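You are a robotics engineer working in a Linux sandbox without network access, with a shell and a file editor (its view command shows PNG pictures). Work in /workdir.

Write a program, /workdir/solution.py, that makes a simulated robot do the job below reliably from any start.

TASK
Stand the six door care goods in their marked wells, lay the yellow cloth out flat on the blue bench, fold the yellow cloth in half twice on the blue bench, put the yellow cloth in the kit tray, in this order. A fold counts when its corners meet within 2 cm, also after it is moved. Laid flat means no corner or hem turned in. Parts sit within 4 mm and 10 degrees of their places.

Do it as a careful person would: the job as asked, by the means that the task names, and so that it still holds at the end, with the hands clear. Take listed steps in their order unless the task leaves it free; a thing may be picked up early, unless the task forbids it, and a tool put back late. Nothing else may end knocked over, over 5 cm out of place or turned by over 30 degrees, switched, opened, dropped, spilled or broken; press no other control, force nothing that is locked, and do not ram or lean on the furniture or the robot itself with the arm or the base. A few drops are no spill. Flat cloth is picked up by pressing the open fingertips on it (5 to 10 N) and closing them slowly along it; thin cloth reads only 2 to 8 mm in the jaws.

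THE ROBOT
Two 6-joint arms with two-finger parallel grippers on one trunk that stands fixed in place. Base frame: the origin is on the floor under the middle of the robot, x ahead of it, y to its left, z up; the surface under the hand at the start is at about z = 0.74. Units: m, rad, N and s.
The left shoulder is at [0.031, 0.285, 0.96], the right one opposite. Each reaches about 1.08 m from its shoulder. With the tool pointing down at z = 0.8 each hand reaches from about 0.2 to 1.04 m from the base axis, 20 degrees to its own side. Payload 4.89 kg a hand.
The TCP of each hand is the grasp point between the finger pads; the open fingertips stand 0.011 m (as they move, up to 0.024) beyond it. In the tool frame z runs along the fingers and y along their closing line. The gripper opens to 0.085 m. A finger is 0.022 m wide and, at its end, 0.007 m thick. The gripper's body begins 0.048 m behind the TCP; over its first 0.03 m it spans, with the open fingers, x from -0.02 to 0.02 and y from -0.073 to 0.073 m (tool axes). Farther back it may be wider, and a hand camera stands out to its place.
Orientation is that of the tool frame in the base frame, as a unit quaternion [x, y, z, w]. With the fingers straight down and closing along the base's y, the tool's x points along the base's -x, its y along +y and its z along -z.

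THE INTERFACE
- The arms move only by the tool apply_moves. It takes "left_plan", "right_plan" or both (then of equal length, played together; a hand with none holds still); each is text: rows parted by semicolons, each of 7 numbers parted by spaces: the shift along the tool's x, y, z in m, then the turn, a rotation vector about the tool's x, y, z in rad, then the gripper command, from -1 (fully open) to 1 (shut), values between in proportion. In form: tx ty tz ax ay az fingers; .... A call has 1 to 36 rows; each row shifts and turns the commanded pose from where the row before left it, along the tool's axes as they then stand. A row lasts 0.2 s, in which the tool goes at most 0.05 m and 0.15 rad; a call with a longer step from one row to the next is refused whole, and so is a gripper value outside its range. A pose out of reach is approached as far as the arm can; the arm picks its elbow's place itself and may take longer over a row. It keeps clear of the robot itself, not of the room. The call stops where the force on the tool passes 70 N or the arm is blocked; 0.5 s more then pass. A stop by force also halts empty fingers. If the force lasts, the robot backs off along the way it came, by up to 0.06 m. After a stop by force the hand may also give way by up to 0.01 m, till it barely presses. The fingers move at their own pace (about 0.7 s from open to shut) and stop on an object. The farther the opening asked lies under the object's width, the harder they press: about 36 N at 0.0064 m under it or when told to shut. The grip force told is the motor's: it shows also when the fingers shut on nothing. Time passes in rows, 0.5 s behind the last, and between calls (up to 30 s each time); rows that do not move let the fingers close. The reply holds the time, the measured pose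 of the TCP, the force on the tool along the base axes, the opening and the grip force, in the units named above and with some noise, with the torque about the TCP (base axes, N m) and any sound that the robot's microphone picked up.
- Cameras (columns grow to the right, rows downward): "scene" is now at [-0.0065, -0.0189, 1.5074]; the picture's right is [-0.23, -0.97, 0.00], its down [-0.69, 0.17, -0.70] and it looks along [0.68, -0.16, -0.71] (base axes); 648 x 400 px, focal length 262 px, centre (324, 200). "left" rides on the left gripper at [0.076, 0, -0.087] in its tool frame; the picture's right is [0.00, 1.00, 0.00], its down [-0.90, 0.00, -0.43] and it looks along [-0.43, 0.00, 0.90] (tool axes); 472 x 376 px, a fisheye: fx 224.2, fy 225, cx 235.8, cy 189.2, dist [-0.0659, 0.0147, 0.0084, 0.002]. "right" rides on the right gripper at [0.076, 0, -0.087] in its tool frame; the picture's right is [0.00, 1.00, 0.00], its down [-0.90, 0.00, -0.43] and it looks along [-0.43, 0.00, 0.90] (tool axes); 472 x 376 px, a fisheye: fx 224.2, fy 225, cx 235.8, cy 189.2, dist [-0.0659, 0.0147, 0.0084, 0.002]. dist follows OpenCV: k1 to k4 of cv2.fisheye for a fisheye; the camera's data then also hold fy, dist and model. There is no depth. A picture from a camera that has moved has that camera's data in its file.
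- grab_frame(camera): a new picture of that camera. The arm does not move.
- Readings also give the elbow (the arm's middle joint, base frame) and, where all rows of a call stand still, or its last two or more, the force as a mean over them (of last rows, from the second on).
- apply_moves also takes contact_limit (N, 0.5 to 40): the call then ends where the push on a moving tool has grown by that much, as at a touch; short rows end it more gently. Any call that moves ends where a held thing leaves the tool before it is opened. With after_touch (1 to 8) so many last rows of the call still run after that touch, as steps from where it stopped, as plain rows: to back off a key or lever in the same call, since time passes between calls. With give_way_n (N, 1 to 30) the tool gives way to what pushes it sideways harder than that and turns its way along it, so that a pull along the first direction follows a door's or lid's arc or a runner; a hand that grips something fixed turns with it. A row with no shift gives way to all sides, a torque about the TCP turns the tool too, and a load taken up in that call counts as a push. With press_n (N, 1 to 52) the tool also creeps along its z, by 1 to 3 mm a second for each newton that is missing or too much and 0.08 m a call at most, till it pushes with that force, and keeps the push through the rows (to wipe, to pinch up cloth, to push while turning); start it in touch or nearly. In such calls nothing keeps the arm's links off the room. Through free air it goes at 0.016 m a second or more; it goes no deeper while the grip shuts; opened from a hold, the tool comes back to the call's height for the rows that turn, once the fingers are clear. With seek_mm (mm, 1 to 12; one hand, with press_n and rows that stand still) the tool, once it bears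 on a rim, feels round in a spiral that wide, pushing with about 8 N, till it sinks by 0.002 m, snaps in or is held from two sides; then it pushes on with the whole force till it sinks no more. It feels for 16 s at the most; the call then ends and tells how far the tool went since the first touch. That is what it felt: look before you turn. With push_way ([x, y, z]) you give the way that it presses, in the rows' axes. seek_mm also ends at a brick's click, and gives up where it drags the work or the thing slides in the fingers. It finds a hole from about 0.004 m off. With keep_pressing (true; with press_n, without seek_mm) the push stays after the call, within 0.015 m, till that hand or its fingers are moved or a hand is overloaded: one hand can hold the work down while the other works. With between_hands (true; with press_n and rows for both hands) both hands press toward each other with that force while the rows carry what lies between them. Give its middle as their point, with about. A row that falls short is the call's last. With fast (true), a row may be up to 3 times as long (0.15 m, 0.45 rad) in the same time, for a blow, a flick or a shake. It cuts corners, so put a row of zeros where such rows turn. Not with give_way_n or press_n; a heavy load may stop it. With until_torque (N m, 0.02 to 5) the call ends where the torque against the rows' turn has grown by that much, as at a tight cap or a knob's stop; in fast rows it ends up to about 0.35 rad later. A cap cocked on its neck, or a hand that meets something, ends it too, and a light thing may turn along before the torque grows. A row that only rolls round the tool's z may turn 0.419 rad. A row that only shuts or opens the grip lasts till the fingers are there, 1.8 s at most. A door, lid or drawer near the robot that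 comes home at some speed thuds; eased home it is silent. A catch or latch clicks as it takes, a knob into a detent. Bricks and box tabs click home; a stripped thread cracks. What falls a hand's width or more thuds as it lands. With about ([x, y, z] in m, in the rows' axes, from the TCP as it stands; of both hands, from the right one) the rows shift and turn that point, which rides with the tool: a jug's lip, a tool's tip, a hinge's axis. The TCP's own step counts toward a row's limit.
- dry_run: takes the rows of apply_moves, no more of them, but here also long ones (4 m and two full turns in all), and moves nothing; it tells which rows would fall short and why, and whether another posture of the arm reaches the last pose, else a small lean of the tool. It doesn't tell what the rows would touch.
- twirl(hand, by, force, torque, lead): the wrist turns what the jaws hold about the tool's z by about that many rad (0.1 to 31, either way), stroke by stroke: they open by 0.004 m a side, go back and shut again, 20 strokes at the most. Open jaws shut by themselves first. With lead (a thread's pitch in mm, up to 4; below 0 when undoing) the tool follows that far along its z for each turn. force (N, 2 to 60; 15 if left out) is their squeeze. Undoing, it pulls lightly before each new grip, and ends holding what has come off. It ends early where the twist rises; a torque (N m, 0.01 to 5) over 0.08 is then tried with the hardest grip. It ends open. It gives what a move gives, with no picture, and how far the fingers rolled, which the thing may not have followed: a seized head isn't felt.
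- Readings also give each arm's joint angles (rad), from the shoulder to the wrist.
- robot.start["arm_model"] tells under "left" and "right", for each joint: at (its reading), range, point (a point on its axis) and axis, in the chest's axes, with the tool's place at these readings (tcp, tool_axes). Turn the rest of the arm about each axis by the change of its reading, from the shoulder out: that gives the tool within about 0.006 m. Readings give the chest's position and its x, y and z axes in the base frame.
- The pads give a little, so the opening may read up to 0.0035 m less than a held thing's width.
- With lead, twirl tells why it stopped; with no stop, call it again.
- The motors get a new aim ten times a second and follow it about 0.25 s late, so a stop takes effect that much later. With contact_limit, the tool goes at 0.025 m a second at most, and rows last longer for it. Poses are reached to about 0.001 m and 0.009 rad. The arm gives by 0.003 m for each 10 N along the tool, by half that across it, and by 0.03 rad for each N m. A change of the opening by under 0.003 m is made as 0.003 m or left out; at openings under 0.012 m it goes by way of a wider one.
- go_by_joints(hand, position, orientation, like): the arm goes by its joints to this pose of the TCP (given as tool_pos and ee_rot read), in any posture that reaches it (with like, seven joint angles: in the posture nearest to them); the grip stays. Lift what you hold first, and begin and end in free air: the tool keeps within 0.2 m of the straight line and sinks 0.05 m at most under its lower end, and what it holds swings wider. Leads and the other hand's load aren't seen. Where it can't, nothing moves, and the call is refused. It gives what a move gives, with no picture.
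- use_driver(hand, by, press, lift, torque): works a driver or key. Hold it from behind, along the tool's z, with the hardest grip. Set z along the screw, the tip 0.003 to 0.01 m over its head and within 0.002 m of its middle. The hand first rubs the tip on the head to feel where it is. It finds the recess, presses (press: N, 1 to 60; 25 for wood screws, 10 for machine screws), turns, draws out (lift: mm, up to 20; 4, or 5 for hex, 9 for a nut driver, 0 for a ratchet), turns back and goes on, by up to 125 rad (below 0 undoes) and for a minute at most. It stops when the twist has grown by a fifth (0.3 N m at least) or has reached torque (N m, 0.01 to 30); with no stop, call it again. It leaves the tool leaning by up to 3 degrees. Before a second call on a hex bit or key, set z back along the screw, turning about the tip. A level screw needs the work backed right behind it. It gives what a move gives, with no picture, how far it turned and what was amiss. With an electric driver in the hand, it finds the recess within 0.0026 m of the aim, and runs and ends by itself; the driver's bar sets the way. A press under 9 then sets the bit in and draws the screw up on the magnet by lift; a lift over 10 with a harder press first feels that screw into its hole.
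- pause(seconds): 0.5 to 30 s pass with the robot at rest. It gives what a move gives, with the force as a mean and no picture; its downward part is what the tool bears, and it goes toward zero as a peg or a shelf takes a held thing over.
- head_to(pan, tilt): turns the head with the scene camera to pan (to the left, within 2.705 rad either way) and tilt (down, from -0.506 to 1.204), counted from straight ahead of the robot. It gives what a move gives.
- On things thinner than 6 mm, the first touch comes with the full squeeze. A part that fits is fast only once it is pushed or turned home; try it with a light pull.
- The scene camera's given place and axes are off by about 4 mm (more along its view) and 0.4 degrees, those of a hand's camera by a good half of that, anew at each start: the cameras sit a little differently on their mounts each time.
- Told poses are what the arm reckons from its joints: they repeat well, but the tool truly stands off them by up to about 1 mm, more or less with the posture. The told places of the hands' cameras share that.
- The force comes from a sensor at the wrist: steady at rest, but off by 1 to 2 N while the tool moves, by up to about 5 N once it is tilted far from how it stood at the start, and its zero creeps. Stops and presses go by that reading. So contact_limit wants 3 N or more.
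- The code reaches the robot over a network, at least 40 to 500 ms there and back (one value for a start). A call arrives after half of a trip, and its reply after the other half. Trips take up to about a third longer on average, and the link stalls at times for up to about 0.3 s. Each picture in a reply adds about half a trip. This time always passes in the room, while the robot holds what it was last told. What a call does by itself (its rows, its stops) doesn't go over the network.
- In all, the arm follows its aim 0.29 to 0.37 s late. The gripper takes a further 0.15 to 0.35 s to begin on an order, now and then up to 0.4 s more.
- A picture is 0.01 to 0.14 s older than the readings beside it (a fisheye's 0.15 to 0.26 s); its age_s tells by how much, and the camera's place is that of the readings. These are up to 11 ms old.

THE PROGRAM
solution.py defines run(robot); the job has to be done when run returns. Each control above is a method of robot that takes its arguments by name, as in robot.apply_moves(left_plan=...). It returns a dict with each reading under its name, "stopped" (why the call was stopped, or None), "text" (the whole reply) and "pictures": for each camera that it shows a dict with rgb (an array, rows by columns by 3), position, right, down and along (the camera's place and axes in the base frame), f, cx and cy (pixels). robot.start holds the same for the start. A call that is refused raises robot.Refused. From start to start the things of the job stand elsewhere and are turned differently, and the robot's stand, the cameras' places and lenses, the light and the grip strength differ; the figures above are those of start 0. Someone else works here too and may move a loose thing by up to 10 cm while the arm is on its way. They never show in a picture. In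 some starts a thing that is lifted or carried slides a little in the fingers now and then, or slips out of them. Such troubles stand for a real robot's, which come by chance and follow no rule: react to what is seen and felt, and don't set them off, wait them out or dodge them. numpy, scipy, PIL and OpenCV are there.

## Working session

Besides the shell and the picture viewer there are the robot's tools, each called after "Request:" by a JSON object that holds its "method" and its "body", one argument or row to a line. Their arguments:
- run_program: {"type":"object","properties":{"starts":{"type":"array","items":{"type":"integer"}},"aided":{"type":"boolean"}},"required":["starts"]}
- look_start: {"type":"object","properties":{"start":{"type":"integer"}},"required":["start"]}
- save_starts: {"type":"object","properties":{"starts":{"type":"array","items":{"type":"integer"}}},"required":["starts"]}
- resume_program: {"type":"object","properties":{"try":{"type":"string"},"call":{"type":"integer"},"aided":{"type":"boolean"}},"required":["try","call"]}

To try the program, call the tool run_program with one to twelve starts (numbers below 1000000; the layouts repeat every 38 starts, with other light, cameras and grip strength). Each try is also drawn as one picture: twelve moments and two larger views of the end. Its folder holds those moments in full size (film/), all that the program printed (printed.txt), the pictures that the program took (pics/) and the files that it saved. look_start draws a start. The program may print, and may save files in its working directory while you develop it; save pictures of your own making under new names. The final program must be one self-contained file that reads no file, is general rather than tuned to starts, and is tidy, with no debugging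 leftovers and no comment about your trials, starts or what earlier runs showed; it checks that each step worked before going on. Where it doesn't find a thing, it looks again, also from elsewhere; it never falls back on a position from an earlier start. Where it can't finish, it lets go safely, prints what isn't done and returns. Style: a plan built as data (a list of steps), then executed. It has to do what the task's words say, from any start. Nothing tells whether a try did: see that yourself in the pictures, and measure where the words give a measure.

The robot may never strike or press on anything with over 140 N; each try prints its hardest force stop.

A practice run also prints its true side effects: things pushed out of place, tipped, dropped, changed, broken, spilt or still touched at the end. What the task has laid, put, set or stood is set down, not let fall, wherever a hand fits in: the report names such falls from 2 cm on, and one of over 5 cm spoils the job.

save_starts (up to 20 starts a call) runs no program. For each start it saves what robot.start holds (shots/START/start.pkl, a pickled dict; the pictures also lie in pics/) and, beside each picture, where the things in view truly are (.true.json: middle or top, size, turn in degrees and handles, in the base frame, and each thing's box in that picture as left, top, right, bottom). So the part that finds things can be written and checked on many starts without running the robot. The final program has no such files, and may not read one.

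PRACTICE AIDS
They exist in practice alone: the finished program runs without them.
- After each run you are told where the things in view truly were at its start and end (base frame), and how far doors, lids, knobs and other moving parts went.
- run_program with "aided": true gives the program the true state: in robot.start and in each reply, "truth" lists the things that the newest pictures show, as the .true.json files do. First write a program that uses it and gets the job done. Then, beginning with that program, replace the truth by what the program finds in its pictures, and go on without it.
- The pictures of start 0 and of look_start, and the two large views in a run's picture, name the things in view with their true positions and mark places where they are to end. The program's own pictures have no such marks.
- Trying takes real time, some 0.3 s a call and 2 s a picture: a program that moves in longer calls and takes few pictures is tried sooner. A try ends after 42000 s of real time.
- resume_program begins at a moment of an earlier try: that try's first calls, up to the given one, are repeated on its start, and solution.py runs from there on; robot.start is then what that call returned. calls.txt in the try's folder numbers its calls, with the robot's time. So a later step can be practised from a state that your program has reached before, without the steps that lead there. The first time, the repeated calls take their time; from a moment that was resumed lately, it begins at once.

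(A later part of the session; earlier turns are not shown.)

Request:
{"method": "run_program", "body": {
  "starts": [2,4,5,8,10,13,34,36],
  "aided": true
}}

```text
start 2: the program ran to its end; ended at 44 s after 20 calls; force stops 0; side effects: none; picture: runs/005_start2/film.png
truly, at the start (base frame, m): white wax stick middle [0.797, 0.242, 0.767], turned -97.0 degrees; beige wax stick middle [0.739, 0.277, 0.767], turned 25.0 degrees; red wax stick middle [0.671, 0.471, 0.767], turned -143.0 degrees; brown wax stick middle [0.745, 0.168, 0.767], turned -6.0 degrees; door oil bottle middle [0.844, 0.196, 0.78], turned -95.0 degrees; green wax tin middle [0.771, 0.427, 0.757], turned 77.0 degrees; yellow cloth middle [0.795, -0.069, 0.755], its own corners [[0.709, -0.049, 0.741], [0.695, -0.117, 0.749], [0.876, -0.064, 0.741], [0.849, 0.038, 0.748]], 32% lying open; blue bench top [0.84, -0.08, 0.74], turned -90.0 degrees; kit tray top [0.762, -0.33, 0.746], turned -90.0 degrees; kit tray middle [0.795, -0.33, 0.755], turned -90.0 degrees
truly, at the end (base frame, m): white wax stick middle [0.797, 0.242, 0.767], turned -97.0 degrees; beige wax stick middle [0.739, 0.277, 0.767], turned 25.0 degrees; red wax stick middle [0.671, 0.471, 0.767], turned -143.0 degrees; brown wax stick middle [0.745, 0.168, 0.767], turned -6.0 degrees; door oil bottle middle [0.844, 0.196, 0.78], turned -95.0 degrees; green wax tin middle [0.771, 0.427, 0.757], turned 77.0 degrees; yellow cloth middle [0.729, -0.044, 0.744], its own corners [[0.585, 0.006, 0.74], [0.63, -0.177, 0.752], [0.875, -0.18, 0.741], [0.84, 0.11, 0.741]], 75% lying open; blue bench top [0.84, -0.08, 0.74], turned -90.0 degrees; kit tray top [0.762, -0.33, 0.746], turned -90.0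 degrees; kit tray middle [0.795, -0.33, 0.755], turned -90.0 degrees; care kit leaflet middle [0.99, 0.298, 0.873], turned -89.0 degrees
_open': 0.5}
  t=19.1 l [ 0.6604 -0.1109  0.7694] err [-2.1 -1.4 -1.3] 2.23 w=0.0300 F=[-0.2  0.  -0.5] g=0.0   (42s)
  t=20.8 l [ 0.6619 -0.1095  0.7647] err [ 1.5  1.4 -4.7] 2.03 w=0.0304 F=[-1.7 -0.3  7.6] g=0.2 {'press_n': 7}  (27s)
  t=26.6 l [ 0.6622 -0.1097  0.7652] err [ 0.3 -0.2  0.5] 0.28 w=0.0023 F=[-0.6 -0.7  7.1] g=19.3 {'press_n': 7}  (92s)
  t=29.5 l [0.7006 0.044  1.0972] err [ 0.6 -1.  -2.8] 0.58 w=0.0023 F=[-0.5 -7.5 -0.6] g=19.2   (48s)
  t=29.5 r [ 0.6995 -0.1724  1.1015] err [-0.5  2.6  1.5] 0.41 w=0.0019 F=[-0.1  7.2  0.2] g=21.9   (48s)
CLOTH up {'centre': [0.728, -0.041, 1.007], 'top_z': 1.1, 'own_corners': [[0.666, 0.027, 1.071], [0.698, -0.173, 1.087], [0.69, -0.151, 0.865], [0.711, 0.071, 0.903]], 'lies_open': 0.16}
  t=31.1 l [0.7002 0.0441 1.0978] err [  0.2 -40.9  -2.2] 0.11 w=0.0023 F=[-0.4 -5.6  0.1] g=19.5 {'contact_limit': 3} {'stopped': "stopped in row 1 (right hand): the force on the tool changed by as much as was asked; the commanded pose now lies on the row's line, as f (22s)
  t=31.1 r [ 0.6993 -0.1711  1.1014] err [-0.7 43.9  1.4] 0.11 w=0.0019 F=[-0.3  4.5  0.8] g=22.4 {'contact_limit': 3} {'stopped': "stopped in row 1 (right hand): the force on the tool changed by as much as was asked; the commanded pose now lies on the row's line, as f (22s)
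CLOTH taut {'centre': [0.726, -0.043, 1.001], 'top_z': 1.098, 'own_corners': [[0.665, 0.027, 1.072], [0.698, -0.171, 1.087], [0.703, -0.17, 0.86], [0.718, 0.095, 0.897]], 'lies_open': 0.15}
half width 0.1016
  t=37.5 l [0.6262 0.0399 0.766 ] err [ 1.2  3.3 -1. ] 0.67 w=0.0023 F=[ 0.3 -2.2  1.1] g=19.2   (98s)
  t=37.5 r [ 0.6265 -0.1699  0.7663] err [ 1.5 -3.3 -0.7] 0.73 w=0.0019 F=[0.5 1.3 2.3] g=21.3   (98s)
CLOTH down {'centre': [0.729, -0.042, 0.744], 'top_z': 0.768, 'own_corners': [[0.587, 0.025, 0.741], [0.626, -0.17, 0.752], [0.875, -0.18, 0.741], [0.84, 0.11, 0.741]], 'lies_open': 0.73}
  t=40.5 l [0.6262 0.0399 0.8254] err [ 0.   0.  -0.6] 0.11 w=0.0304 F=[-0.7 -0.2 -1.1] g=0.0   (30s)
  t=40.5 r [ 0.6266 -0.1699  0.8261] err [ 0.1  0.  -0.2] 0.57 w=0.0300 F=[0.3 0.2 0.2] g=0.0   (30s)
  t=43.0 l [0.6212 0.2501 0.9794] err [ 1.2  0.1 -0.6] 0.47 w=0.0847 F=[ 0.  -1.  -0.5] g=0.1   (7s)
  t=43.0 r [ 0.7818 -0.0631  0.9981] err [ 1.8  1.9 -1.9] 0.58 w=0.0847 F=[0.4 0.4 0.7] g=0.1   (7s)
CLOTH free {'centre': [0.729, -0.044, 0.744], 'top_z': 0.768, 'own_corners': [[0.585, 0.006, 0.74], [0.63, -0.177, 0.752], [0.875, -0.18, 0.741], [0.84, 0.11, 0.741]], 'lies_open': 0.75}

start 4: the program ran to its end; ended at 61 s after 20 calls; force stops 0; side effects: none; picture: runs/005_start4/film.png
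truly, at the start (base frame, m): white wax stick middle [0.82, 0.347, 0.767], turned -83.0 degrees; beige wax stick middle [0.751, 0.383, 0.767], turned -8.0 degrees; red wax stick middle [0.736, 0.305, 0.767], turned -149.0 degrees; brown wax stick middle [0.804, 0.265, 0.767], turned -114.0 degrees; door oil bottle middle [0.752, 0.456, 0.78], turned 20.0 degrees; green wax tin middle [0.677, 0.27, 0.757], turned 14.0 degrees; yellow cloth middle [0.811, -0.033, 0.755], its own corners [[0.724, 0.029, 0.741], [0.707, -0.053, 0.749], [0.887, -0.078, 0.741], [0.89, 0.059, 0.741]], 36% lying open; blue bench top [0.84, -0.08, 0.74], turned -90.0 degrees; kit tray top [0.762, -0.33, 0.746], turned -90.0 degrees; care kit leaflet middle [0.954, 0.301, 0.873], turned -91.0 degrees; kit tray middle [0.795, -0.33, 0.755], turned -90.0 degrees
truly, at the end (base frame, m): white wax stick middle [0.82, 0.347, 0.767], turned -83.0 degrees; beige wax stick middle [0.751, 0.383, 0.767], turned -8.0 degrees; red wax stick middle [0.736, 0.305, 0.767], turned -149.0 degrees; brown wax stick middle [0.804, 0.265, 0.767], turned -114.0 degrees; door oil bottle middle [0.752, 0.456, 0.78], turned 20.0 degrees; green wax tin middle [0.677, 0.27, 0.757], turned 14.0 degrees; yellow cloth middle [0.799, -0.032, 0.751], its own corners [[0.675, 0.024, 0.741], [0.685, -0.059, 0.752], [0.888, -0.079, 0.742], [0.894, 0.061, 0.741]], 40% lying open; blue bench top [0.84, -0.08, 0.74], turned -90.0 degrees; kit tray top [0.723, -0.326, 0.746], turned -88.0 degrees; kit tray middle [0.756, -0.325, 0.755], turned -88.0 degrees; care kit leaflet middle [0.954, 0.301, 0.873], turned -91.0 degrees
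right hand): the held thing left the tool; the commanded pose is now the measured one', 'stopped in row 3 (right hand)' (15s)
CLOTH one {'centre': [0.808, -0.033, 0.754], 'top_z': 0.79, 'own_corners': [[0.723, 0.028, 0.741], [0.703, -0.056, 0.752], [0.887, -0.078, 0.741], [0.89, 0.059, 0.741]], 'lies_open': 0.37}
  t=23.9 l [0.7366 0.0239 0.7741] err [3.7 2.7 3.4] 2.69 w=0.0300 F=[ 0.2 12.6  7.1] g=0.1   (15s)
  t=25.8 l [0.7366 0.0241 0.774 ] err [ 0.   0.2 -0.1] 0.23 w=0.0300 F=[ 0.  12.9  7.2] g=0.1 {'press_n': 7}  (30s)
  t=38.3 l [0.7353 0.0213 0.7665] err [-1.3 -2.8 -7.5] 2.89 w=0.0000 F=[1.3 0.1 7. ] g=13.0 {'press_n': 7}  (160s)
  t=41.4 l [0.6995 0.0457 1.0958] err [-0.5  0.7 -4.2] 0.27 w=0.0000 F=[ 0.3  0.  -1.2] g=13.4   (23s)
  t=41.4 r [ 0.6995 -0.1754  1.0995] err [-0.5 -0.4 -0.5] 0.14 w=0.0000 F=[0.2 0.4 0. ] g=20.1   (23s)
CLOTH up {'centre': [0.799, -0.032, 0.751], 'top_z': 0.782, 'own_corners': [[0.675, 0.024, 0.741], [0.685, -0.059, 0.752], [0.888, -0.079, 0.742], [0.894, 0.061, 0.741]], 'lies_open': 0.4}
  t=44.9 l [0.6996 0.0854 1.1001] err [-0.4  0.4  0.1] 0.00 w=0.0000 F=[ 0.2  0.1 -0.6] g=13.7 {'contact_limit': 3}  (9s)
  t=44.9 r [ 0.6994 -0.2151  1.0998] err [-0.6 -0.1 -0.2] 0.14 w=0.0000 F=[0.2 0.4 0.4] g=20.1 {'contact_limit': 3}  (9s)
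CLOTH taut {'centre': [0.799, -0.032, 0.751], 'top_z': 0.782, 'own_corners': [[0.675, 0.024, 0.741], [0.685, -0.059, 0.752], [0.888, -0.079, 0.742], [0.894, 0.061, 0.741]], 'lies_open': 0.4}
half width 0.144
  t=52.6 l [0.6245 0.079  0.7682] err [-0.5  0.   1.2] 0.23 w=0.0000 F=[-0.1  0.4 -1. ] g=13.3   (25s)
  t=52.6 r [ 0.6356 -0.2083  0.7935] err [10.6  0.7 26.5] 2.57 w=0.0000 F=[19.9 -1.  52.3] g=29.9   (25s)
CLOTH down {'centre': [0.799, -0.032, 0.751], 'top_z': 0.782, 'own_corners': [[0.675, 0.024, 0.741], [0.685, -0.059, 0.752], [0.888, -0.079, 0.742], [0.894, 0.061, 0.741]], 'lies_open': 0.4}
  t=56.5 l [0.6248 0.0792 0.8275] err [-0.2  0.2  0.5] 0.23 w=0.0300 F=[-0.1  0.5 -0.9] g=0.1   (14s)
  t=56.5 r [ 0.6273 -0.2097  0.827 ] err [ -8.3  -1.4 -26.5] 2.47 w=0.0300 F=[-1.  -0.1  0.2] g=0.1   (14s)
  t=60.0 l [0.6197 0.2507 0.9812] err [-0.3  0.7  1.2] 0.43 w=0.0853 F=[ 0.2  0.2 -0.8] g=0.1   (10s)
  t=60.0 r [ 0.7792 -0.0651  0.9994] err [-0.8 -0.1 -0.6] 0.32 w=0.0848 F=[-0.2 -0.2  0.1] g=0.0   (10s)
CLOTH free {'centre': [0.799, -0.032, 0.751], 'top_z': 0.782, 'own_corners': [[0.675, 0.024, 0.741], [0.685, -0.059, 0.752], [0.888, -0.079, 0.742], [0.894, 0.061, 0.741]], 'lies_open': 0.4}

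start 5: the program ran to its end; ended at 38 s after 20 calls; force stops 1, the hardest at 70 N; side effects: none; picture: runs/005_start5/film.png
truly, at the start (base frame, m): white wax stick middle [0.793, 0.209, 0.767], turned -104.0 degrees; beige wax stick middle [0.789, 0.348, 0.767], turned -106.0 degrees; red wax stick middle [0.678, 0.265, 0.767], turned 48.0 degrees; brown wax stick middle [0.823, 0.45, 0.767], turned -98.0 degrees; door oil bottle middle [0.838, 0.254, 0.78], turned 2.0 degrees; green wax tin middle [0.717, 0.356, 0.757], turned -126.0 degrees; yellow cloth middle [0.799, -0.073, 0.757], its own corners [[0.697, -0.037, 0.741], [0.706, -0.121, 0.749], [0.876, -0.061, 0.741], [0.825, 0.031, 0.741]], 30% lying open; blue bench top [0.84, -0.08, 0.74], turned -90.0 degrees; kit tray top [0.762, -0.33, 0.746], turned -90.0 degrees; kit tray middle [0.795, -0.33, 0.755], turned -90.0 degrees
truly, at the end (base frame, m): white wax stick middle [0.793, 0.209, 0.767], turned -104.0 degrees; beige wax stick middle [0.789, 0.348, 0.767], turned -106.0 degrees; red wax stick middle [0.678, 0.265, 0.767], turned 48.0 degrees; brown wax stick middle [0.823, 0.45, 0.767], turned -98.0 degrees; door oil bottle middle [0.838, 0.254, 0.78], turned 2.0 degrees; green wax tin middle [0.717, 0.356, 0.757], turned -126.0 degrees; yellow cloth middle [0.809, -0.201, 0.763], its own corners [[0.862, -0.329, 0.768], [0.631, -0.223, 0.741], [0.858, -0.22, 0.767], [0.885, -0.159, 0.741]], 42% lying open; blue bench top [0.84, -0.08, 0.74], turned -90.0 degrees; kit tray top [0.748, -0.335, 0.746], turned -85.0 degrees; kit tray middle [0.781, -0.332, 0.755], turned -85.0 degrees; care kit leaflet middle [0.986, 0.307, 0.873], turned -88.0 degrees
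.9 {'press_n': 7} {'stops so far': '1, the hardest at 70 N'} (20s)
  t=20.4 l [ 0.6819 -0.1144  0.8036] err [-0.2 -0.4 -1.2] 0.20 w=0.0000 F=[0.2 0.8 0.7] g=32.0  {'stops so far': '1, the hardest at 70 N'} (38s)
  t=23.0 l [0.6981 0.0421 1.0996] err [-1.9 -2.9 -0.4] 0.57 w=0.0000 F=[ 0.  -0.1 -0.6] g=32.0  {'stops so far': '1, the hardest at 70 N'} (32s)
  t=23.0 r [ 0.7079 -0.1867  1.0774] err [  7.9 -11.7 -22.6] 2.39 w=0.0019 F=[ 0.1  0.2 -0.3] g=39.6  {'stops so far': '1, the hardest at 70 N'} (32s)
CLOTH up {'centre': [0.737, -0.173, 0.881], 'top_z': 1.067, 'own_corners': [[0.776, -0.186, 0.811], [0.713, -0.188, 1.044], [0.74, -0.181, 0.831], [0.772, -0.102, 0.741]], 'lies_open': 0.16}
  t=25.7 l [0.7001 0.0847 1.1005] err [ 0.1 -0.3  0.5] 0.16 w=0.0000 F=[ 0.  -0.6  0. ] g=32.4 {'contact_limit': 3} {'stops so far': '1, the hardest at 70 N'} (32s)
  t=25.7 r [ 0.7002 -0.2154  1.1007] err [ 0.2 -0.4  0.7] 0.16 w=0.0019 F=[ 0.1  0.3 -0.4] g=40.0 {'contact_limit': 3} {'stops so far': '1, the hardest at 70 N'} (32s)
CLOTH taut {'centre': [0.726, -0.212, 0.903], 'top_z': 1.09, 'own_corners': [[0.774, -0.247, 0.833], [0.706, -0.217, 1.067], [0.722, -0.236, 0.852], [0.742, -0.153, 0.741]], 'lies_open': 0.17}
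half width 0.144
  t=31.9 l [0.6249 0.0783 0.7676] err [-0.1 -0.7  0.6] 0.43 w=0.0000 F=[ 0.4 -0.4 -0.4] g=32.5  {'stops so far': '1, the hardest at 70 N'} (87s)
  t=31.9 r [ 0.6348 -0.2094  0.7875] err [ 9.8 -0.4 20.5] 2.81 w=0.0019 F=[17.1  0.7 39.5] g=39.7  {'stops so far': '1, the hardest at 70 N'} (87s)
CLOTH down {'centre': [0.813, -0.198, 0.764], 'top_z': 0.81, 'own_corners': [[0.861, -0.325, 0.769], [0.643, -0.21, 0.754], [0.863, -0.215, 0.77], [0.889, -0.161, 0.741]], 'lies_open': 0.4}
  t=35.7 l [0.6251 0.0786 0.8274] err [ 0.1 -0.4  0.4] 0.34 w=0.0301 F=[ 0.3  0.1 -0.7] g=0.0  {'stops so far': '1, the hardest at 70 N'} (41s)
  t=35.7 r [ 0.6286 -0.2103  0.8274] err [ -6.2  -0.9 -20.1] 2.68 w=0.0301 F=[ 0.   0.2 -0.4] g=0.0  {'stops so far': '1, the hardest at 70 N'} (41s)
  t=37.8 l [0.6202 0.2492 0.981 ] err [ 0.2 -0.8  1. ] 0.16 w=0.0853 F=[ 0.1 -0.6 -0.4] g=0.0  {'stops so far': '1, the hardest at 70 N'} (5s)
  t=37.8 r [ 0.7804 -0.065   0.9994] err [ 0.4  0.  -0.6] 0.16 w=0.0853 F=[-0.2 -0.3  0. ] g=0.0  {'stops so far': '1, the hardest at 70 N'} (5s)
CLOTH free {'centre': [0.809, -0.201, 0.763], 'top_z': 0.81, 'own_corners': [[0.862, -0.329, 0.768], [0.631, -0.223, 0.741], [0.858, -0.22, 0.767], [0.885, -0.159, 0.741]], 'lies_open': 0.42}

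start 8: the program ran to its end; ended at 56 s after 20 calls; force stops 0; side effects: none; picture: runs/005_start8/film.png
truly, at the start (base frame, m): white wax stick middle [0.834, 0.462, 0.767], turned 29.0 degrees; beige wax stick middle [0.702, 0.337, 0.767], turned -79.0 degrees; red wax stick middle [0.672, 0.289, 0.767], turned 105.0 degrees; brown wax stick middle [0.823, 0.19, 0.767], turned 12.0 degrees; door oil bottle middle [0.8, 0.385, 0.78], turned -54.0 degrees; green wax tin middle [0.725, 0.161, 0.757], turned -67.0 degrees; yellow cloth middle [0.853, -0.085, 0.758], its own corners [[0.762, -0.021, 0.748], [0.752, -0.105, 0.745], [0.945, -0.111, 0.741], [0.87, -0.01, 0.745]], 30% lying open; blue bench top [0.84, -0.08, 0.74], turned -90.0 degrees; kit tray top [0.762, -0.33, 0.746], turned -90.0 degrees; care kit leaflet middle [0.985, 0.295, 0.873], turned -92.0 degrees; kit tray middle [0.795, -0.33, 0.755], turned -90.0 degrees
truly, at the end (base frame, m): white wax stick middle [0.834, 0.462, 0.767], turned 29.0 degrees; beige wax stick middle [0.702, 0.337, 0.767], turned -79.0 degrees; red wax stick middle [0.672, 0.289, 0.767], turned 105.0 degrees; brown wax stick middle [0.823, 0.19, 0.767], turned 12.0 degrees; door oil bottle middle [0.8, 0.385, 0.78], turned -54.0 degrees; green wax tin middle [0.725, 0.161, 0.757], turned -67.0 degrees; yellow cloth middle [0.727, -0.071, 0.743], its own corners [[0.612, 0.064, 0.741], [0.621, -0.199, 0.757], [0.832, -0.215, 0.741], [0.872, 0.065, 0.741]], 87% lying open; blue bench top [0.84, -0.08, 0.74], turned -90.0 degrees; kit tray top [0.762, -0.33, 0.746], turned -90.0 degrees; kit tray middle [0.795, -0.33, 0.755], turned -90.0 degrees; care kit leaflet middle [0.985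, 0.295, 0.873], turned -92.0 degrees
 0.42}
  t=25.3 l [ 0.7326 -0.0794  0.7705] err [-0.4  0.1 -0.2] 0.20 w=0.0302 F=[-0.1 -0.1  0.5] g=0.2   (39s)
  t=27.1 l [ 0.7329 -0.0797  0.7659] err [-0.1 -0.2 -4.8] 0.30 w=0.0302 F=[-1.6 -0.8  7.1] g=0.4 {'press_n': 7}  (22s)
  t=35.1 l [ 0.7329 -0.0795  0.7663] err [ 0.   0.2 -0.9] 0.26 w=0.0043 F=[ 0.  -0.1  6.5] g=6.4   (123s)
  t=38.2 l [0.7027 0.0451 1.0963] err [ 2.7  0.1 -3.7] 0.51 w=0.0014 F=[-0.1 -0.2 -0.3] g=39.7   (48s)
  t=38.2 r [ 0.7    -0.1756  1.1001] err [ 0.  -0.6  0.1] 0.11 w=0.0022 F=[-0.3 -0.3 -0.8] g=39.8   (48s)
CLOTH up {'centre': [0.703, -0.072, 0.962], 'top_z': 1.089, 'own_corners': [[0.692, 0.045, 1.064], [0.7, -0.178, 1.087], [0.632, -0.177, 0.842], [0.689, 0.061, 0.822]], 'lies_open': 0.14}
  t=40.8 l [0.7008 0.0603 1.0971] err [  0.8 -24.7  -2.9] 0.11 w=0.0014 F=[-0.3 -1.7 -0.1] g=40.2 {'contact_limit': 3} {'stopped': "stopped in row 2 (right hand): the force on the tool changed by as much as was asked; the commanded pose now lies on the row's line, as f (21s)
  t=40.8 r [ 0.7002 -0.1918  1.1009] err [ 0.2 23.2  0.9] 0.16 w=0.0022 F=[-0.2  1.6  0.1] g=39.5 {'contact_limit': 3} {'stopped': "stopped in row 2 (right hand): the force on the tool changed by as much as was asked; the commanded pose now lies on the row's line, as f (21s)
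CLOTH taut {'centre': [0.704, -0.069, 0.967], 'top_z': 1.091, 'own_corners': [[0.69, 0.059, 1.064], [0.7, -0.194, 1.087], [0.671, -0.211, 0.833], [0.712, 0.065, 0.822]], 'lies_open': 0.1}
half width 0.12004999999999999
  t=47.6 l [0.626  0.0552 0.7705] err [1.  0.2 3.5] 0.40 w=0.0014 F=[1.8 0.1 5. ] g=39.9   (75s)
  t=47.6 r [ 0.6258 -0.1856  0.7683] err [ 0.8 -0.5  1.3] 0.37 w=0.0022 F=[1.2 0.  4. ] g=39.6   (75s)
CLOTH down {'centre': [0.728, -0.071, 0.744], 'top_z': 0.767, 'own_corners': [[0.616, 0.055, 0.74], [0.626, -0.188, 0.755], [0.832, -0.215, 0.741], [0.872, 0.064, 0.741]], 'lies_open': 0.83}
  t=51.8 l [0.626  0.0553 0.828 ] err [ 0.   0.1 -2.5] 0.23 w=0.0302 F=[ 0.1 -0.2 -0.1] g=0.1   (35s)
  t=51.8 r [ 0.6257 -0.1852  0.8268] err [ 0.7 -0.2 -0.2] 0.37 w=0.0299 F=[-0.3 -0.2 -0.6] g=0.1   (35s)
  t=55.2 l [0.6191 0.2494 0.9804] err [-0.9 -0.6  0.4] 0.43 w=0.0853 F=[ 0.   0.1 -0.6] g=0.1   (7s)
  t=55.2 r [ 0.7797 -0.0652  0.9994] err [-0.3 -0.2 -0.6] 0.23 w=0.0853 F=[-0.3 -0.1  0.1] g=0.1   (7s)
CLOTH free {'centre': [0.727, -0.071, 0.743], 'top_z': 0.764, 'own_corners': [[0.612, 0.064, 0.741], [0.621, -0.199, 0.757], [0.832, -0.215, 0.741], [0.872, 0.065, 0.741]], 'lies_open': 0.87}

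start 10: the program ran to its end; ended at 41 s after 20 calls; force stops 0; side effects: none; picture: runs/005_start10/film.png
truly, at the start (base frame, m): white wax stick middle [0.806, 0.315, 0.767], turned 145.0 degrees; beige wax stick middle [0.769, 0.24, 0.767], turned -91.0 degrees; red wax stick middle [0.794, 0.16, 0.767], turned -28.0 degrees; brown wax stick middle [0.762, 0.352, 0.767], turned 165.0 degrees; door oil bottle middle [0.703, 0.177, 0.78], turned -31.0 degrees; green wax tin middle [0.731, 0.41, 0.757], turned 13.0 degrees; yellow cloth middle [0.808, -0.048, 0.755], its own corners [[0.723, 0.003, 0.741], [0.705, -0.078, 0.751], [0.885, -0.07, 0.741], [0.923, 0.024, 0.741]], 31% lying open; blue bench top [0.84, -0.08, 0.74], turned -90.0 degrees; kit tray top [0.762, -0.33, 0.746], turned -90.0 degrees; kit tray middle [0.795, -0.33, 0.755], turned -90.0 degrees; care kit leaflet middle [0.987, 0.3, 0.873], turned -90.0 degrees
truly, at the end (base frame, m): white wax stick middle [0.806, 0.315, 0.767], turned 145.0 degrees; beige wax stick middle [0.769, 0.24, 0.767], turned -91.0 degrees; red wax stick middle [0.794, 0.16, 0.767], turned -28.0 degrees; brown wax stick middle [0.762, 0.352, 0.767], turned 165.0 degrees; door oil bottle middle [0.703, 0.177, 0.78], turned -31.0 degrees; green wax tin middle [0.731, 0.41, 0.757], turned 13.0 degrees; yellow cloth middle [0.739, -0.057, 0.743], its own corners [[0.613, 0.079, 0.742], [0.613, -0.195, 0.741], [0.894, -0.196, 0.741], [0.81, 0.067, 0.742]], 83% lying open; blue bench top [0.84, -0.08, 0.74], turned -90.0 degrees; kit tray top [0.762, -0.33, 0.746], turned -90.0 degrees; kit tray middle [0.795, -0.33, 0.755], turned -90.0 degrees; care kit leaflet middle [0.987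, 0.3, 0.873], turned -90.0 degrees

  t=19.2 l [ 0.6814 -0.0309  0.7708] err [-0.5 -0.3  0.1] 0.34 w=0.0295 F=[-0.1 -0.1  0.7] g=0.1   (34s)
  t=20.8 l [ 0.6817 -0.0312  0.7647] err [-0.2 -0.6 -6. ] 0.36 w=0.0301 F=[-1.9 -0.4 10.2] g=0.8 {'press_n': 7}  (21s)
  t=23.7 l [ 0.6819 -0.0311  0.7656] err [0.2 0.1 0.9] 0.36 w=0.0019 F=[ 0.3 -1.7  6.6] g=32.2 {'press_n': 7}  (40s)
  t=26.5 l [0.7003 0.0434 1.0973] err [ 0.3 -1.6 -2.7] 0.26 w=0.0019 F=[-0.1  0.  -0.3] g=32.2   (39s)
  t=26.5 r [ 0.6996 -0.1726  1.0967] err [-0.4  2.4 -3.3] 0.57 w=0.0015 F=[0.2 0.5 0.2] g=32.1   (39s)
CLOTH up {'centre': [0.721, -0.047, 0.961], 'top_z': 1.087, 'own_corners': [[0.685, 0.043, 1.081], [0.687, -0.173, 1.072], [0.693, -0.155, 0.807], [0.731, 0.1, 0.862]], 'lies_open': 0.21}
  t=28.7 l [0.7    0.0665 1.0994] err [  0.  -18.5  -0.6] 0.20 w=0.0019 F=[ 0.1 -2.3  0.1] g=32.1 {'contact_limit': 3} {'stopped': "stopped in row 2 (left hand): the force on the tool changed by as much as was asked; the commanded pose now lies on the row's line, as fa (30s)
  t=28.7 r [ 0.6997 -0.1967  1.0988] err [-0.3 18.3 -1.2] 0.23 w=0.0015 F=[-0.3  2.1  0.7] g=31.8 {'contact_limit': 3} {'stopped': "stopped in row 2 (left hand): the force on the tool changed by as much as was asked; the commanded pose now lies on the row's line, as fa (30s)
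CLOTH taut {'centre': [0.719, -0.045, 0.972], 'top_z': 1.089, 'own_corners': [[0.684, 0.066, 1.083], [0.687, -0.197, 1.074], [0.692, -0.162, 0.813], [0.727, 0.108, 0.86]], 'lies_open': 0.15}
half width 0.1256
  t=34.9 l [0.6237 0.0628 0.7673] err [-1.3  2.2  0.3] 0.62 w=0.0019 F=[ 0.3 -0.6  0.4] g=32.1   (91s)
  t=34.9 r [ 0.6253 -0.1908  0.7711] err [ 0.3 -0.2  4.1] 0.28 w=0.0015 F=[ 1.1 -0.5  8.5] g=31.8   (91s)
CLOTH down {'centre': [0.739, -0.057, 0.744], 'top_z': 0.766, 'own_corners': [[0.608, 0.063, 0.751], [0.613, -0.191, 0.747], [0.894, -0.196, 0.741], [0.81, 0.067, 0.742]], 'lies_open': 0.79}
  t=38.5 l [0.6237 0.063  0.827 ] err [ 0.   0.2 -0.3] 0.11 w=0.0301 F=[ 0.2 -0.3  0. ] g=0.0   (32s)
  t=38.5 r [ 0.6249 -0.1913  0.8272] err [-0.4 -0.5 -3.9] 0.11 w=0.0304 F=[-0.4  0.3  0.4] g=0.1   (32s)
  t=40.6 l [0.6196 0.2509 0.9798] err [-0.4  0.9 -0.2] 0.28 w=0.0853 F=[ 0.5 -0.1 -0.6] g=0.1   (6s)
  t=40.6 r [ 0.7806 -0.0652  0.9997] err [ 0.6 -0.2 -0.3] 0.28 w=0.0853 F=[ 0.  -0.3  0.7] g=0.1   (6s)
CLOTH free {'centre': [0.739, -0.057, 0.743], 'top_z': 0.765, 'own_corners': [[0.613, 0.079, 0.742], [0.613, -0.195, 0.741], [0.894, -0.196, 0.741], [0.81, 0.067, 0.742]], 'lies_open': 0.83}

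start 13: the program ran to its end; ended at 42 s after 20 calls; force stops 0; side effects: none; picture: runs/005_start13/film.png
truly, at the start (base frame, m): white wax stick middle [0.761, 0.402, 0.767], turned 139.0 degrees; beige wax stick middle [0.81, 0.428, 0.767], turned 87.0 degrees; red wax stick middle [0.682, 0.432, 0.767], turned 37.0 degrees; brown wax stick middle [0.777, 0.187, 0.767], turned -73.0 degrees; door oil bottle middle [0.68, 0.171, 0.78], turned -125.0 degrees; green wax tin middle [0.81, 0.283, 0.757], turned -81.0 degrees; yellow cloth middle [0.832, -0.074, 0.758], its own corners [[0.752, -0.033, 0.741], [0.743, -0.12, 0.75], [0.918, -0.076, 0.741], [0.824, -0.001, 0.741]], 26% lying open; blue bench top [0.84, -0.08, 0.74], turned -90.0 degrees; kit tray top [0.762, -0.33, 0.746], turned -90.0 degrees; kit tray middle [0.795, -0.33, 0.755], turned -90.0 degrees
truly, at the end (base frame, m): white wax stick middle [0.761, 0.402, 0.767], turned 139.0 degrees; beige wax stick middle [0.81, 0.428, 0.767], turned 87.0 degrees; red wax stick middle [0.682, 0.432, 0.767], turned 37.0 degrees; brown wax stick middle [0.777, 0.187, 0.767], turned -73.0 degrees; door oil bottle middle [0.68, 0.171, 0.78], turned -125.0 degrees; green wax tin middle [0.81, 0.283, 0.757], turned -81.0 degrees; yellow cloth middle [0.785, -0.166, 0.757], its own corners [[0.895, -0.164, 0.741], [0.635, -0.205, 0.775], [0.891, -0.158, 0.741], [0.721, -0.146, 0.741]], 30% lying open; blue bench top [0.84, -0.08, 0.74], turned -90.0 degrees; kit tray top [0.727, -0.327, 0.746], turned -88.0 degrees; kit tray middle [0.76, -0.326, 0.755], turned -88.0 degrees; care kit leaflet middle [0.988, 0.305, 0.873], turned -89.0 degrees
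  (39s)
  t=14.3 r [ 0.7122 -0.2139  0.8256] err [-1.5  0.6 -4.4] 0.20 w=0.0016 F=[-0.3  0.  -0.2] g=20.8   (23s)
CLOTH one {'centre': [0.811, -0.103, 0.758], 'top_z': 0.806, 'own_corners': [[0.684, -0.106, 0.741], [0.713, -0.224, 0.805], [0.92, -0.079, 0.741], [0.825, 0.0, 0.741]], 'lies_open': 0.37}
  t=17.8 l [ 0.6962 -0.1037  0.7711] err [ 0.5 -0.2  0.4] 0.14 w=0.0301 F=[-0.5  0.1  0.5] g=0.1   (39s)
  t=19.3 l [ 0.6967 -0.1037  0.7652] err [ 1.  -0.2 -5.5] 0.49 w=0.0304 F=[0.1 1.4 9. ] g=0.9 {'press_n': 7}  (22s)
  t=21.9 l [ 0.6972 -0.1032  0.7656] err [0.5 0.5 0.4] 0.57 w=0.0000 F=[ 1.5 -0.8  7.4] g=16.4 {'press_n': 7}  (37s)
  t=24.6 l [0.6995 0.0428 1.0975] err [-0.5 -2.2 -2.5] 0.51 w=0.0000 F=[-0.1  0.  -0.2] g=16.2   (33s)
  t=24.6 r [ 0.7001 -0.1734  1.0998] err [ 0.1  1.6 -0.2] 0.20 w=0.0016 F=[-0.7  0.  -0.7] g=21.5   (33s)
CLOTH up {'centre': [0.706, -0.158, 0.879], 'top_z': 1.08, 'own_corners': [[0.706, -0.153, 0.796], [0.7, -0.183, 1.079], [0.684, -0.171, 0.821], [0.768, -0.108, 0.741]], 'lies_open': 0.16}
  t=27.3 l [0.6995 0.0846 1.0998] err [-0.5 -0.4 -0.2] 0.00 w=0.0000 F=[ 0.2 -0.3 -0.5] g=16.4 {'contact_limit': 3}  (27s)
  t=27.3 r [ 0.7008 -0.2139  1.1005] err [0.8 1.1 0.5] 0.20 w=0.0016 F=[-0.1  0.  -0.5] g=20.8 {'contact_limit': 3}  (27s)
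CLOTH taut {'centre': [0.705, -0.192, 0.879], 'top_z': 1.081, 'own_corners': [[0.705, -0.208, 0.798], [0.701, -0.223, 1.08], [0.66, -0.217, 0.824], [0.769, -0.107, 0.741]], 'lies_open': 0.2}
half width 0.144
  t=34.3 l [0.6254 0.0776 0.7676] err [ 0.4 -1.4  0.6] 0.11 w=0.0000 F=[-0.4  0.8 -0.3] g=16.6   (94s)
  t=34.3 r [ 0.6363 -0.2081  0.7931] err [11.3  0.9 26.1] 2.56 w=0.0016 F=[19.  -0.7 50.4] g=20.8   (94s)
CLOTH down {'centre': [0.789, -0.167, 0.759], 'top_z': 0.798, 'own_corners': [[0.898, -0.163, 0.741], [0.638, -0.218, 0.773], [0.896, -0.159, 0.741], [0.725, -0.147, 0.741]], 'lies_open': 0.3}
  t=38.1 l [0.6256 0.0775 0.8268] err [ 0.6 -1.5 -0.2] 0.11 w=0.0301 F=[-0.7 -0.5 -0.8] g=0.0   (37s)
  t=38.1 r [ 0.6275 -0.2101  0.8276] err [ -8.8  -2.  -25.5] 2.16 w=0.0294 F=[-0.6 -0.2 -0.4] g=0.1   (37s)
  t=41.3 l [0.6208 0.2494 0.9804] err [ 0.8 -0.6  0.4] 0.16 w=0.0851 F=[ 0.1  0.2 -0.3] g=0.1   (7s)
  t=41.3 r [ 0.7804 -0.0649  1.0005] err [0.4 0.1 0.5] 0.49 w=0.0851 F=[-0.4 -0.5 -0.5] g=0.1   (7s)
CLOTH free {'centre': [0.785, -0.166, 0.757], 'top_z': 0.796, 'own_corners': [[0.895, -0.164, 0.741], [0.635, -0.205, 0.775], [0.891, -0.158, 0.741], [0.721, -0.146, 0.741]], 'lies_open': 0.3}

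start 34: the program ran to its end; ended at 45 s after 20 calls; force stops 0; side effects: none; picture: runs/005_start34/film.png
truly, at the start (base frame, m): white wax stick middle [0.85, 0.197, 0.767], turned -69.0 degrees; beige wax stick middle [0.775, 0.277, 0.767], turned -51.0 degrees; red wax stick middle [0.781, 0.346, 0.767], turned 54.0 degrees; brown wax stick middle [0.834, 0.407, 0.767], turned -148.0 degrees; door oil bottle middle [0.793, 0.48, 0.78], turned -118.0 degrees; green wax tin middle [0.7, 0.231, 0.757], turned 163.0 degrees; yellow cloth middle [0.838, -0.032, 0.758], its own corners [[0.741, 0.013, 0.746], [0.749, -0.064, 0.756], [0.927, -0.053, 0.741], [0.854, 0.054, 0.741]], 27% lying open; blue bench top [0.84, -0.08, 0.74], turned -90.0 degrees; kit tray top [0.762, -0.33, 0.746], turned -90.0 degrees; kit tray middle [0.795, -0.33, 0.755], turned -90.0 degrees
truly, at the end (base frame, m): white wax stick middle [0.85, 0.197, 0.767], turned -69.0 degrees; beige wax stick middle [0.775, 0.277, 0.767], turned -51.0 degrees; red wax stick middle [0.781, 0.346, 0.767], turned 54.0 degrees; brown wax stick middle [0.834, 0.407, 0.767], turned -148.0 degrees; door oil bottle middle [0.793, 0.48, 0.78], turned -118.0 degrees; green wax tin middle [0.7, 0.231, 0.757], turned 163.0 degrees; yellow cloth middle [0.745, -0.061, 0.743], its own corners [[0.617, 0.068, 0.743], [0.639, -0.202, 0.741], [0.892, -0.205, 0.741], [0.875, 0.089, 0.741]], 85% lying open; blue bench top [0.84, -0.08, 0.74], turned -90.0 degrees; kit tray top [0.762, -0.33, 0.746], turned -90.0 degrees; kit tray middle [0.795, -0.33, 0.755], turned -90.0 degrees; care kit leaflet middle [0.987, 0.3, 0.873], turned -90.0 degrees
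.43}
  t=21.7 l [ 0.7148 -0.025   0.7704] err [-1.2  0.6 -0.3] 0.20 w=0.0296 F=[ 0.5 -0.2  0.6] g=0.0   (35s)
  t=23.4 l [ 0.7151 -0.0247  0.7647] err [-0.9  0.9 -6. ] 0.16 w=0.0296 F=[-0.4  0.   5. ] g=0.0 {'press_n': 7}  (21s)
  t=26.6 l [ 0.7153 -0.0251  0.7655] err [ 0.2 -0.4 -0.5] 0.32 w=0.0021 F=[ 0.7 -1.1  3.7] g=23.4   (41s)
  t=29.3 l [0.6993 0.0444 1.0972] err [-0.7 -0.6 -2.8] 0.11 w=0.0021 F=[ 0.3  0.1 -0.5] g=24.1   (36s)
  t=29.3 r [ 0.7004 -0.174   1.0993] err [ 0.4  1.  -0.7] 0.11 w=0.0021 F=[-0.5  0.2 -1. ] g=23.2   (36s)
CLOTH up {'centre': [0.722, -0.05, 0.967], 'top_z': 1.085, 'own_corners': [[0.685, 0.044, 1.083], [0.692, -0.174, 1.075], [0.696, -0.154, 0.811], [0.727, 0.109, 0.867]], 'lies_open': 0.18}
  t=31.7 l [0.6992 0.0621 1.099 ] err [ -0.8 -22.9  -1. ] 0.00 w=0.0021 F=[-0.7 -0.9 -0.5] g=23.6 {'contact_limit': 3} {'stopped': "stopped in row 2 (left hand): the force on the tool changed by as much as was asked; the commanded pose now lies on the row's line, as fa (27s)
  t=31.7 r [ 0.7004 -0.192   1.0998] err [ 0.4 23.  -0.2] 0.11 w=0.0021 F=[ 0.2  1.  -0.1] g=24.0 {'contact_limit': 3} {'stopped': "stopped in row 2 (left hand): the force on the tool changed by as much as was asked; the commanded pose now lies on the row's line, as fa (27s)
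CLOTH taut {'centre': [0.724, -0.05, 0.974], 'top_z': 1.086, 'own_corners': [[0.685, 0.062, 1.084], [0.692, -0.192, 1.075], [0.719, -0.173, 0.816], [0.715, 0.107, 0.863]], 'lies_open': 0.15}
half width 0.12104999999999999
  t=38.2 l [0.6255 0.0578 0.7676] err [0.5 1.8 0.6] 0.20 w=0.0021 F=[-0.2 -0.1 -0.4] g=24.6   (86s)
  t=38.2 r [ 0.6248 -0.1882  0.7677] err [-0.2 -2.2  0.7] 0.23 w=0.0021 F=[1.5 0.4 0.3] g=23.9   (86s)
CLOTH down {'centre': [0.745, -0.061, 0.743], 'top_z': 0.759, 'own_corners': [[0.612, 0.058, 0.753], [0.616, -0.188, 0.743], [0.893, -0.205, 0.741], [0.874, 0.089, 0.741]], 'lies_open': 0.83}
  t=41.3 l [0.6253 0.0577 0.8271] err [0.3 1.7 0.1] 0.20 w=0.0300 F=[ 0.1 -0.2 -0.4] g=0.0   (25s)
  t=41.3 r [ 0.6249 -0.1878  0.8273] err [-0.1 -1.8  0.3] 0.23 w=0.0300 F=[ 0.6 -0.9 -1.5] g=0.0   (25s)
  t=44.5 l [0.6203 0.2508 0.9815] err [0.3 0.8 1.5] 0.26 w=0.0853 F=[-0.2 -0.7  0. ] g=0.1   (7s)
  t=44.5 r [ 0.7796 -0.0664  0.9995] err [-0.4 -1.4 -0.5] 0.47 w=0.0853 F=[ 0.4 -0.5 -0.5] g=0.1   (7s)
CLOTH free {'centre': [0.745, -0.061, 0.743], 'top_z': 0.761, 'own_corners': [[0.617, 0.068, 0.743], [0.639, -0.202, 0.741], [0.892, -0.205, 0.741], [0.875, 0.089, 0.741]], 'lies_open': 0.85}

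start 36: the program ran to its end; ended at 45 s after 20 calls; force stops 0; side effects: none; picture: runs/005_start36/film.png
truly, at the start (base frame, m): white wax stick middle [0.725, 0.39, 0.767], turned 84.0 degrees; beige wax stick middle [0.661, 0.415, 0.767], turned -130.0 degrees; red wax stick middle [0.844, 0.344, 0.767], turned -139.0 degrees; brown wax stick middle [0.7, 0.229, 0.767], turned -139.0 degrees; door oil bottle middle [0.786, 0.442, 0.78], turned 154.0 degrees; green wax tin middle [0.768, 0.329, 0.757], turned -34.0 degrees; yellow cloth middle [0.875, -0.027, 0.755], its own corners [[0.805, 0.032, 0.741], [0.779, -0.057, 0.75], [0.972, -0.076, 0.741], [0.909, 0.049, 0.742]], 29% lying open; blue bench top [0.84, -0.08, 0.74], turned -90.0 degrees; kit tray top [0.762, -0.33, 0.746], turned -90.0 degrees; kit tray middle [0.795, -0.33, 0.755], turned -90.0 degrees
truly, at the end (base frame, m): white wax stick middle [0.725, 0.39, 0.767], turned 84.0 degrees; beige wax stick middle [0.661, 0.415, 0.767], turned -130.0 degrees; red wax stick middle [0.844, 0.344, 0.767], turned -139.0 degrees; brown wax stick middle [0.7, 0.229, 0.767], turned -139.0 degrees; door oil bottle middle [0.786, 0.442, 0.78], turned 154.0 degrees; green wax tin middle [0.768, 0.329, 0.757], turned -34.0 degrees; yellow cloth middle [0.713, -0.046, 0.745], its own corners [[0.618, 0.008, 0.742], [0.601, -0.188, 0.76], [0.846, -0.171, 0.741], [0.84, 0.084, 0.741]], 76% lying open; blue bench top [0.84, -0.08, 0.74], turned -90.0 degrees; kit tray top [0.762, -0.33, 0.746], turned -90.0 degrees; kit tray middle [0.795, -0.33, 0.755], turned -90.0 degrees; care kit leaflet middle [0.987, 0.3, 0.873], turned -90.0 degrees
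0.048, 0.742]], 'lies_open': 0.44}
  t=19.8 l [0.7828 0.0033 0.7701] err [ 0.4  0.9 -0.6] 0.23 w=0.0299 F=[0.1 0.3 0.5] g=0.1   (45s)
  t=21.6 l [0.7827 0.0031 0.7647] err [ 0.3  0.7 -6. ] 0.30 w=0.0299 F=[-0.5  0.   5.1] g=0.2 {'press_n': 7}  (26s)
  t=25.1 l [0.7827 0.0035 0.765 ] err [ 0.   0.4 -1. ] 0.32 w=0.0020 F=[-0.9  0.3  3.7] g=24.6   (57s)
  t=28.1 l [0.7013 0.0456 1.098 ] err [ 1.3  0.6 -2. ] 0.26 w=0.0020 F=[0.6 0.1 0.1] g=24.9   (44s)
  t=28.1 r [ 0.701  -0.1737  1.1006] err [1.  1.3 0.6] 0.16 w=0.0020 F=[-0.3  0.2  0.3] g=24.8   (44s)
CLOTH up {'centre': [0.704, -0.053, 0.979], 'top_z': 1.099, 'own_corners': [[0.667, 0.032, 1.049], [0.701, -0.169, 1.088], [0.664, -0.166, 0.832], [0.767, 0.045, 0.864]], 'lies_open': 0.19}
  t=30.7 l [0.7006 0.0602 1.0978] err [  0.6 -24.8  -2.2] 0.32 w=0.0020 F=[-0.3 -1.1  1.1] g=24.8 {'contact_limit': 3} {'stopped': "stopped in row 1 (right hand): the force on the tool changed by as much as was asked; the commanded pose now lies on the row's line, as f (33s)
  t=30.7 r [ 0.7009 -0.1888  1.1008] err [ 0.9 26.2  0.8] 0.11 w=0.0020 F=[-0.3  2.2 -0.4] g=24.5 {'contact_limit': 3} {'stopped': "stopped in row 1 (right hand): the force on the tool changed by as much as was asked; the commanded pose now lies on the row's line, as f (33s)
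CLOTH taut {'centre': [0.708, -0.047, 0.983], 'top_z': 1.104, 'own_corners': [[0.683, 0.027, 1.038], [0.701, -0.186, 1.088], [0.704, -0.162, 0.828], [0.749, 0.071, 0.864]], 'lies_open': 0.14}
half width 0.1185
  t=37.4 l [0.6265 0.0539 0.7686] err [1.5 0.4 1.6] 0.34 w=0.0020 F=[ 0.1 -0.2  1.9] g=24.4   (110s)
  t=37.4 r [ 0.6243 -0.1848  0.7676] err [-0.7 -1.3  0.6] 0.37 w=0.0020 F=[0.1 0.7 0.4] g=25.4   (110s)
CLOTH down {'centre': [0.716, -0.047, 0.746], 'top_z': 0.765, 'own_corners': [[0.642, 0.014, 0.741], [0.624, -0.182, 0.755], [0.846, -0.172, 0.741], [0.84, 0.084, 0.741]], 'lies_open': 0.71}
  t=40.7 l [0.6267 0.0539 0.828 ] err [1.7 0.4 1. ] 0.26 w=0.0299 F=[-0.1  0.   0.7] g=0.1   (29s)
  t=40.7 r [ 0.6237 -0.185   0.8271] err [-1.3 -1.5  0.1] 0.37 w=0.0299 F=[-0.9  0.  -0.6] g=0.0   (29s)
  t=44.1 l [0.6218 0.2511 0.9809] err [1.8 1.1 0.9] 0.67 w=0.0853 F=[ 0.2 -0.6  1. ] g=0.0   (9s)
  t=44.1 r [ 0.7796 -0.0654  0.9993] err [-0.4 -0.4 -0.7] 0.51 w=0.0853 F=[-0.5 -0.5 -0.4] g=0.0   (9s)
CLOTH free {'centre': [0.713, -0.046, 0.745], 'top_z': 0.764, 'own_corners': [[0.618, 0.008, 0.742], [0.601, -0.188, 0.76], [0.846, -0.171, 0.741], [0.84, 0.084, 0.741]], 'lies_open': 0.76}
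```

```bash
cd /workdir; for s in 2 4 5 8 10 13 34 36; do echo == $s; grep -h -E "VARIANT|CLOTH (taut|free)|half" runs/005_start$s/printed.txt | cut -c1-200; done
```

```text
== 2
VARIANT 0.0 press
CLOTH taut {'centre': [0.726, -0.043, 1.001], 'top_z': 1.098, 'own_corners': [[0.665, 0.027, 1.072], [0.698, -0.171, 1.087], [0.703, -0.17, 0.86], [0.718, 0.095, 0.897]], 'lies_open': 0.15}
half width 0.1016
CLOTH free {'centre': [0.729, -0.044, 0.744], 'top_z': 0.768, 'own_corners': [[0.585, 0.006, 0.74], [0.63, -0.177, 0.752], [0.875, -0.18, 0.741], [0.84, 0.11, 0.741]], 'lies_open': 0.75}
== 4
VARIANT -1.5707963267948966 press
CLOTH taut {'centre': [0.799, -0.032, 0.751], 'top_z': 0.782, 'own_corners': [[0.675, 0.024, 0.741], [0.685, -0.059, 0.752], [0.888, -0.079, 0.742], [0.894, 0.061, 0.741]], 'lies_open': 0.4}
half width 0.144
CLOTH free {'centre': [0.799, -0.032, 0.751], 'top_z': 0.782, 'own_corners': [[0.675, 0.024, 0.741], [0.685, -0.059, 0.752], [0.888, -0.079, 0.742], [0.894, 0.061, 0.741]], 'lies_open': 0.4}
== 5
VARIANT 0.0 pos
CLOTH taut {'centre': [0.726, -0.212, 0.903], 'top_z': 1.09, 'own_corners': [[0.774, -0.247, 0.833], [0.706, -0.217, 1.067], [0.722, -0.236, 0.852], [0.742, -0.153, 0.741]], 'lies_open': 0.17}
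half width 0.144
CLOTH free {'centre': [0.809, -0.201, 0.763], 'top_z': 0.81, 'own_corners': [[0.862, -0.329, 0.768], [0.631, -0.223, 0.741], [0.858, -0.22, 0.767], [0.885, -0.159, 0.741]], 'lies_open': 0.42}
== 8
VARIANT -1.5707963267948966 pos
CLOTH taut {'centre': [0.704, -0.069, 0.967], 'top_z': 1.091, 'own_corners': [[0.69, 0.059, 1.064], [0.7, -0.194, 1.087], [0.671, -0.211, 0.833], [0.712, 0.065, 0.822]], 'lies_open': 0.1}
half width 0.12004999999999999
CLOTH free {'centre': [0.727, -0.071, 0.743], 'top_z': 0.764, 'own_corners': [[0.612, 0.064, 0.741], [0.621, -0.199, 0.757], [0.832, -0.215, 0.741], [0.872, 0.065, 0.741]], 'lies_open': 0.87}
== 10
VARIANT 0.0 press
CLOTH taut {'centre': [0.719, -0.045, 0.972], 'top_z': 1.089, 'own_corners': [[0.684, 0.066, 1.083], [0.687, -0.197, 1.074], [0.692, -0.162, 0.813], [0.727, 0.108, 0.86]], 'lies_open': 0.15}
half width 0.1256
CLOTH free {'centre': [0.739, -0.057, 0.743], 'top_z': 0.765, 'own_corners': [[0.613, 0.079, 0.742], [0.613, -0.195, 0.741], [0.894, -0.196, 0.741], [0.81, 0.067, 0.742]], 'lies_open': 0.83}
== 13
VARIANT -1.5707963267948966 press
CLOTH taut {'centre': [0.705, -0.192, 0.879], 'top_z': 1.081, 'own_corners': [[0.705, -0.208, 0.798], [0.701, -0.223, 1.08], [0.66, -0.217, 0.824], [0.769, -0.107, 0.741]], 'lies_open': 0.2}
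half width 0.144
CLOTH free {'centre': [0.785, -0.166, 0.757], 'top_z': 0.796, 'own_corners': [[0.895, -0.164, 0.741], [0.635, -0.205, 0.775], [0.891, -0.158, 0.741], [0.721, -0.146, 0.741]], 'lies_open': 0.3}
== 34
VARIANT 0.0 pos
CLOTH taut {'centre': [0.724, -0.05, 0.974], 'top_z': 1.086, 'own_corners': [[0.685, 0.062, 1.084], [0.692, -0.192, 1.075], [0.719, -0.173, 0.816], [0.715, 0.107, 0.863]], 'lies_open': 0.15}
half width 0.12104999999999999
CLOTH free {'centre': [0.745, -0.061, 0.743], 'top_z': 0.761, 'own_corners': [[0.617, 0.068, 0.743], [0.639, -0.202, 0.741], [0.892, -0.205, 0.741], [0.875, 0.089, 0.741]], 'lies_open': 0.85}
== 36
VARIANT -1.5707963267948966 pos
CLOTH taut {'centre': [0.708, -0.047, 0.983], 'top_z': 1.104, 'own_corners': [[0.683, 0.027, 1.038], [0.701, -0.186, 1.088], [0.704, -0.162, 0.828], [0.749, 0.071, 0.864]], 'lies_open': 0.14}
half width 0.1185
CLOTH free {'centre': [0.713, -0.046, 0.745], 'top_z': 0.764, 'own_corners': [[0.618, 0.008, 0.742], [0.601, -0.188, 0.76], [0.846, -0.171, 0.741], [0.84, 0.084, 0.741]], 'lies_open': 0.76}
```

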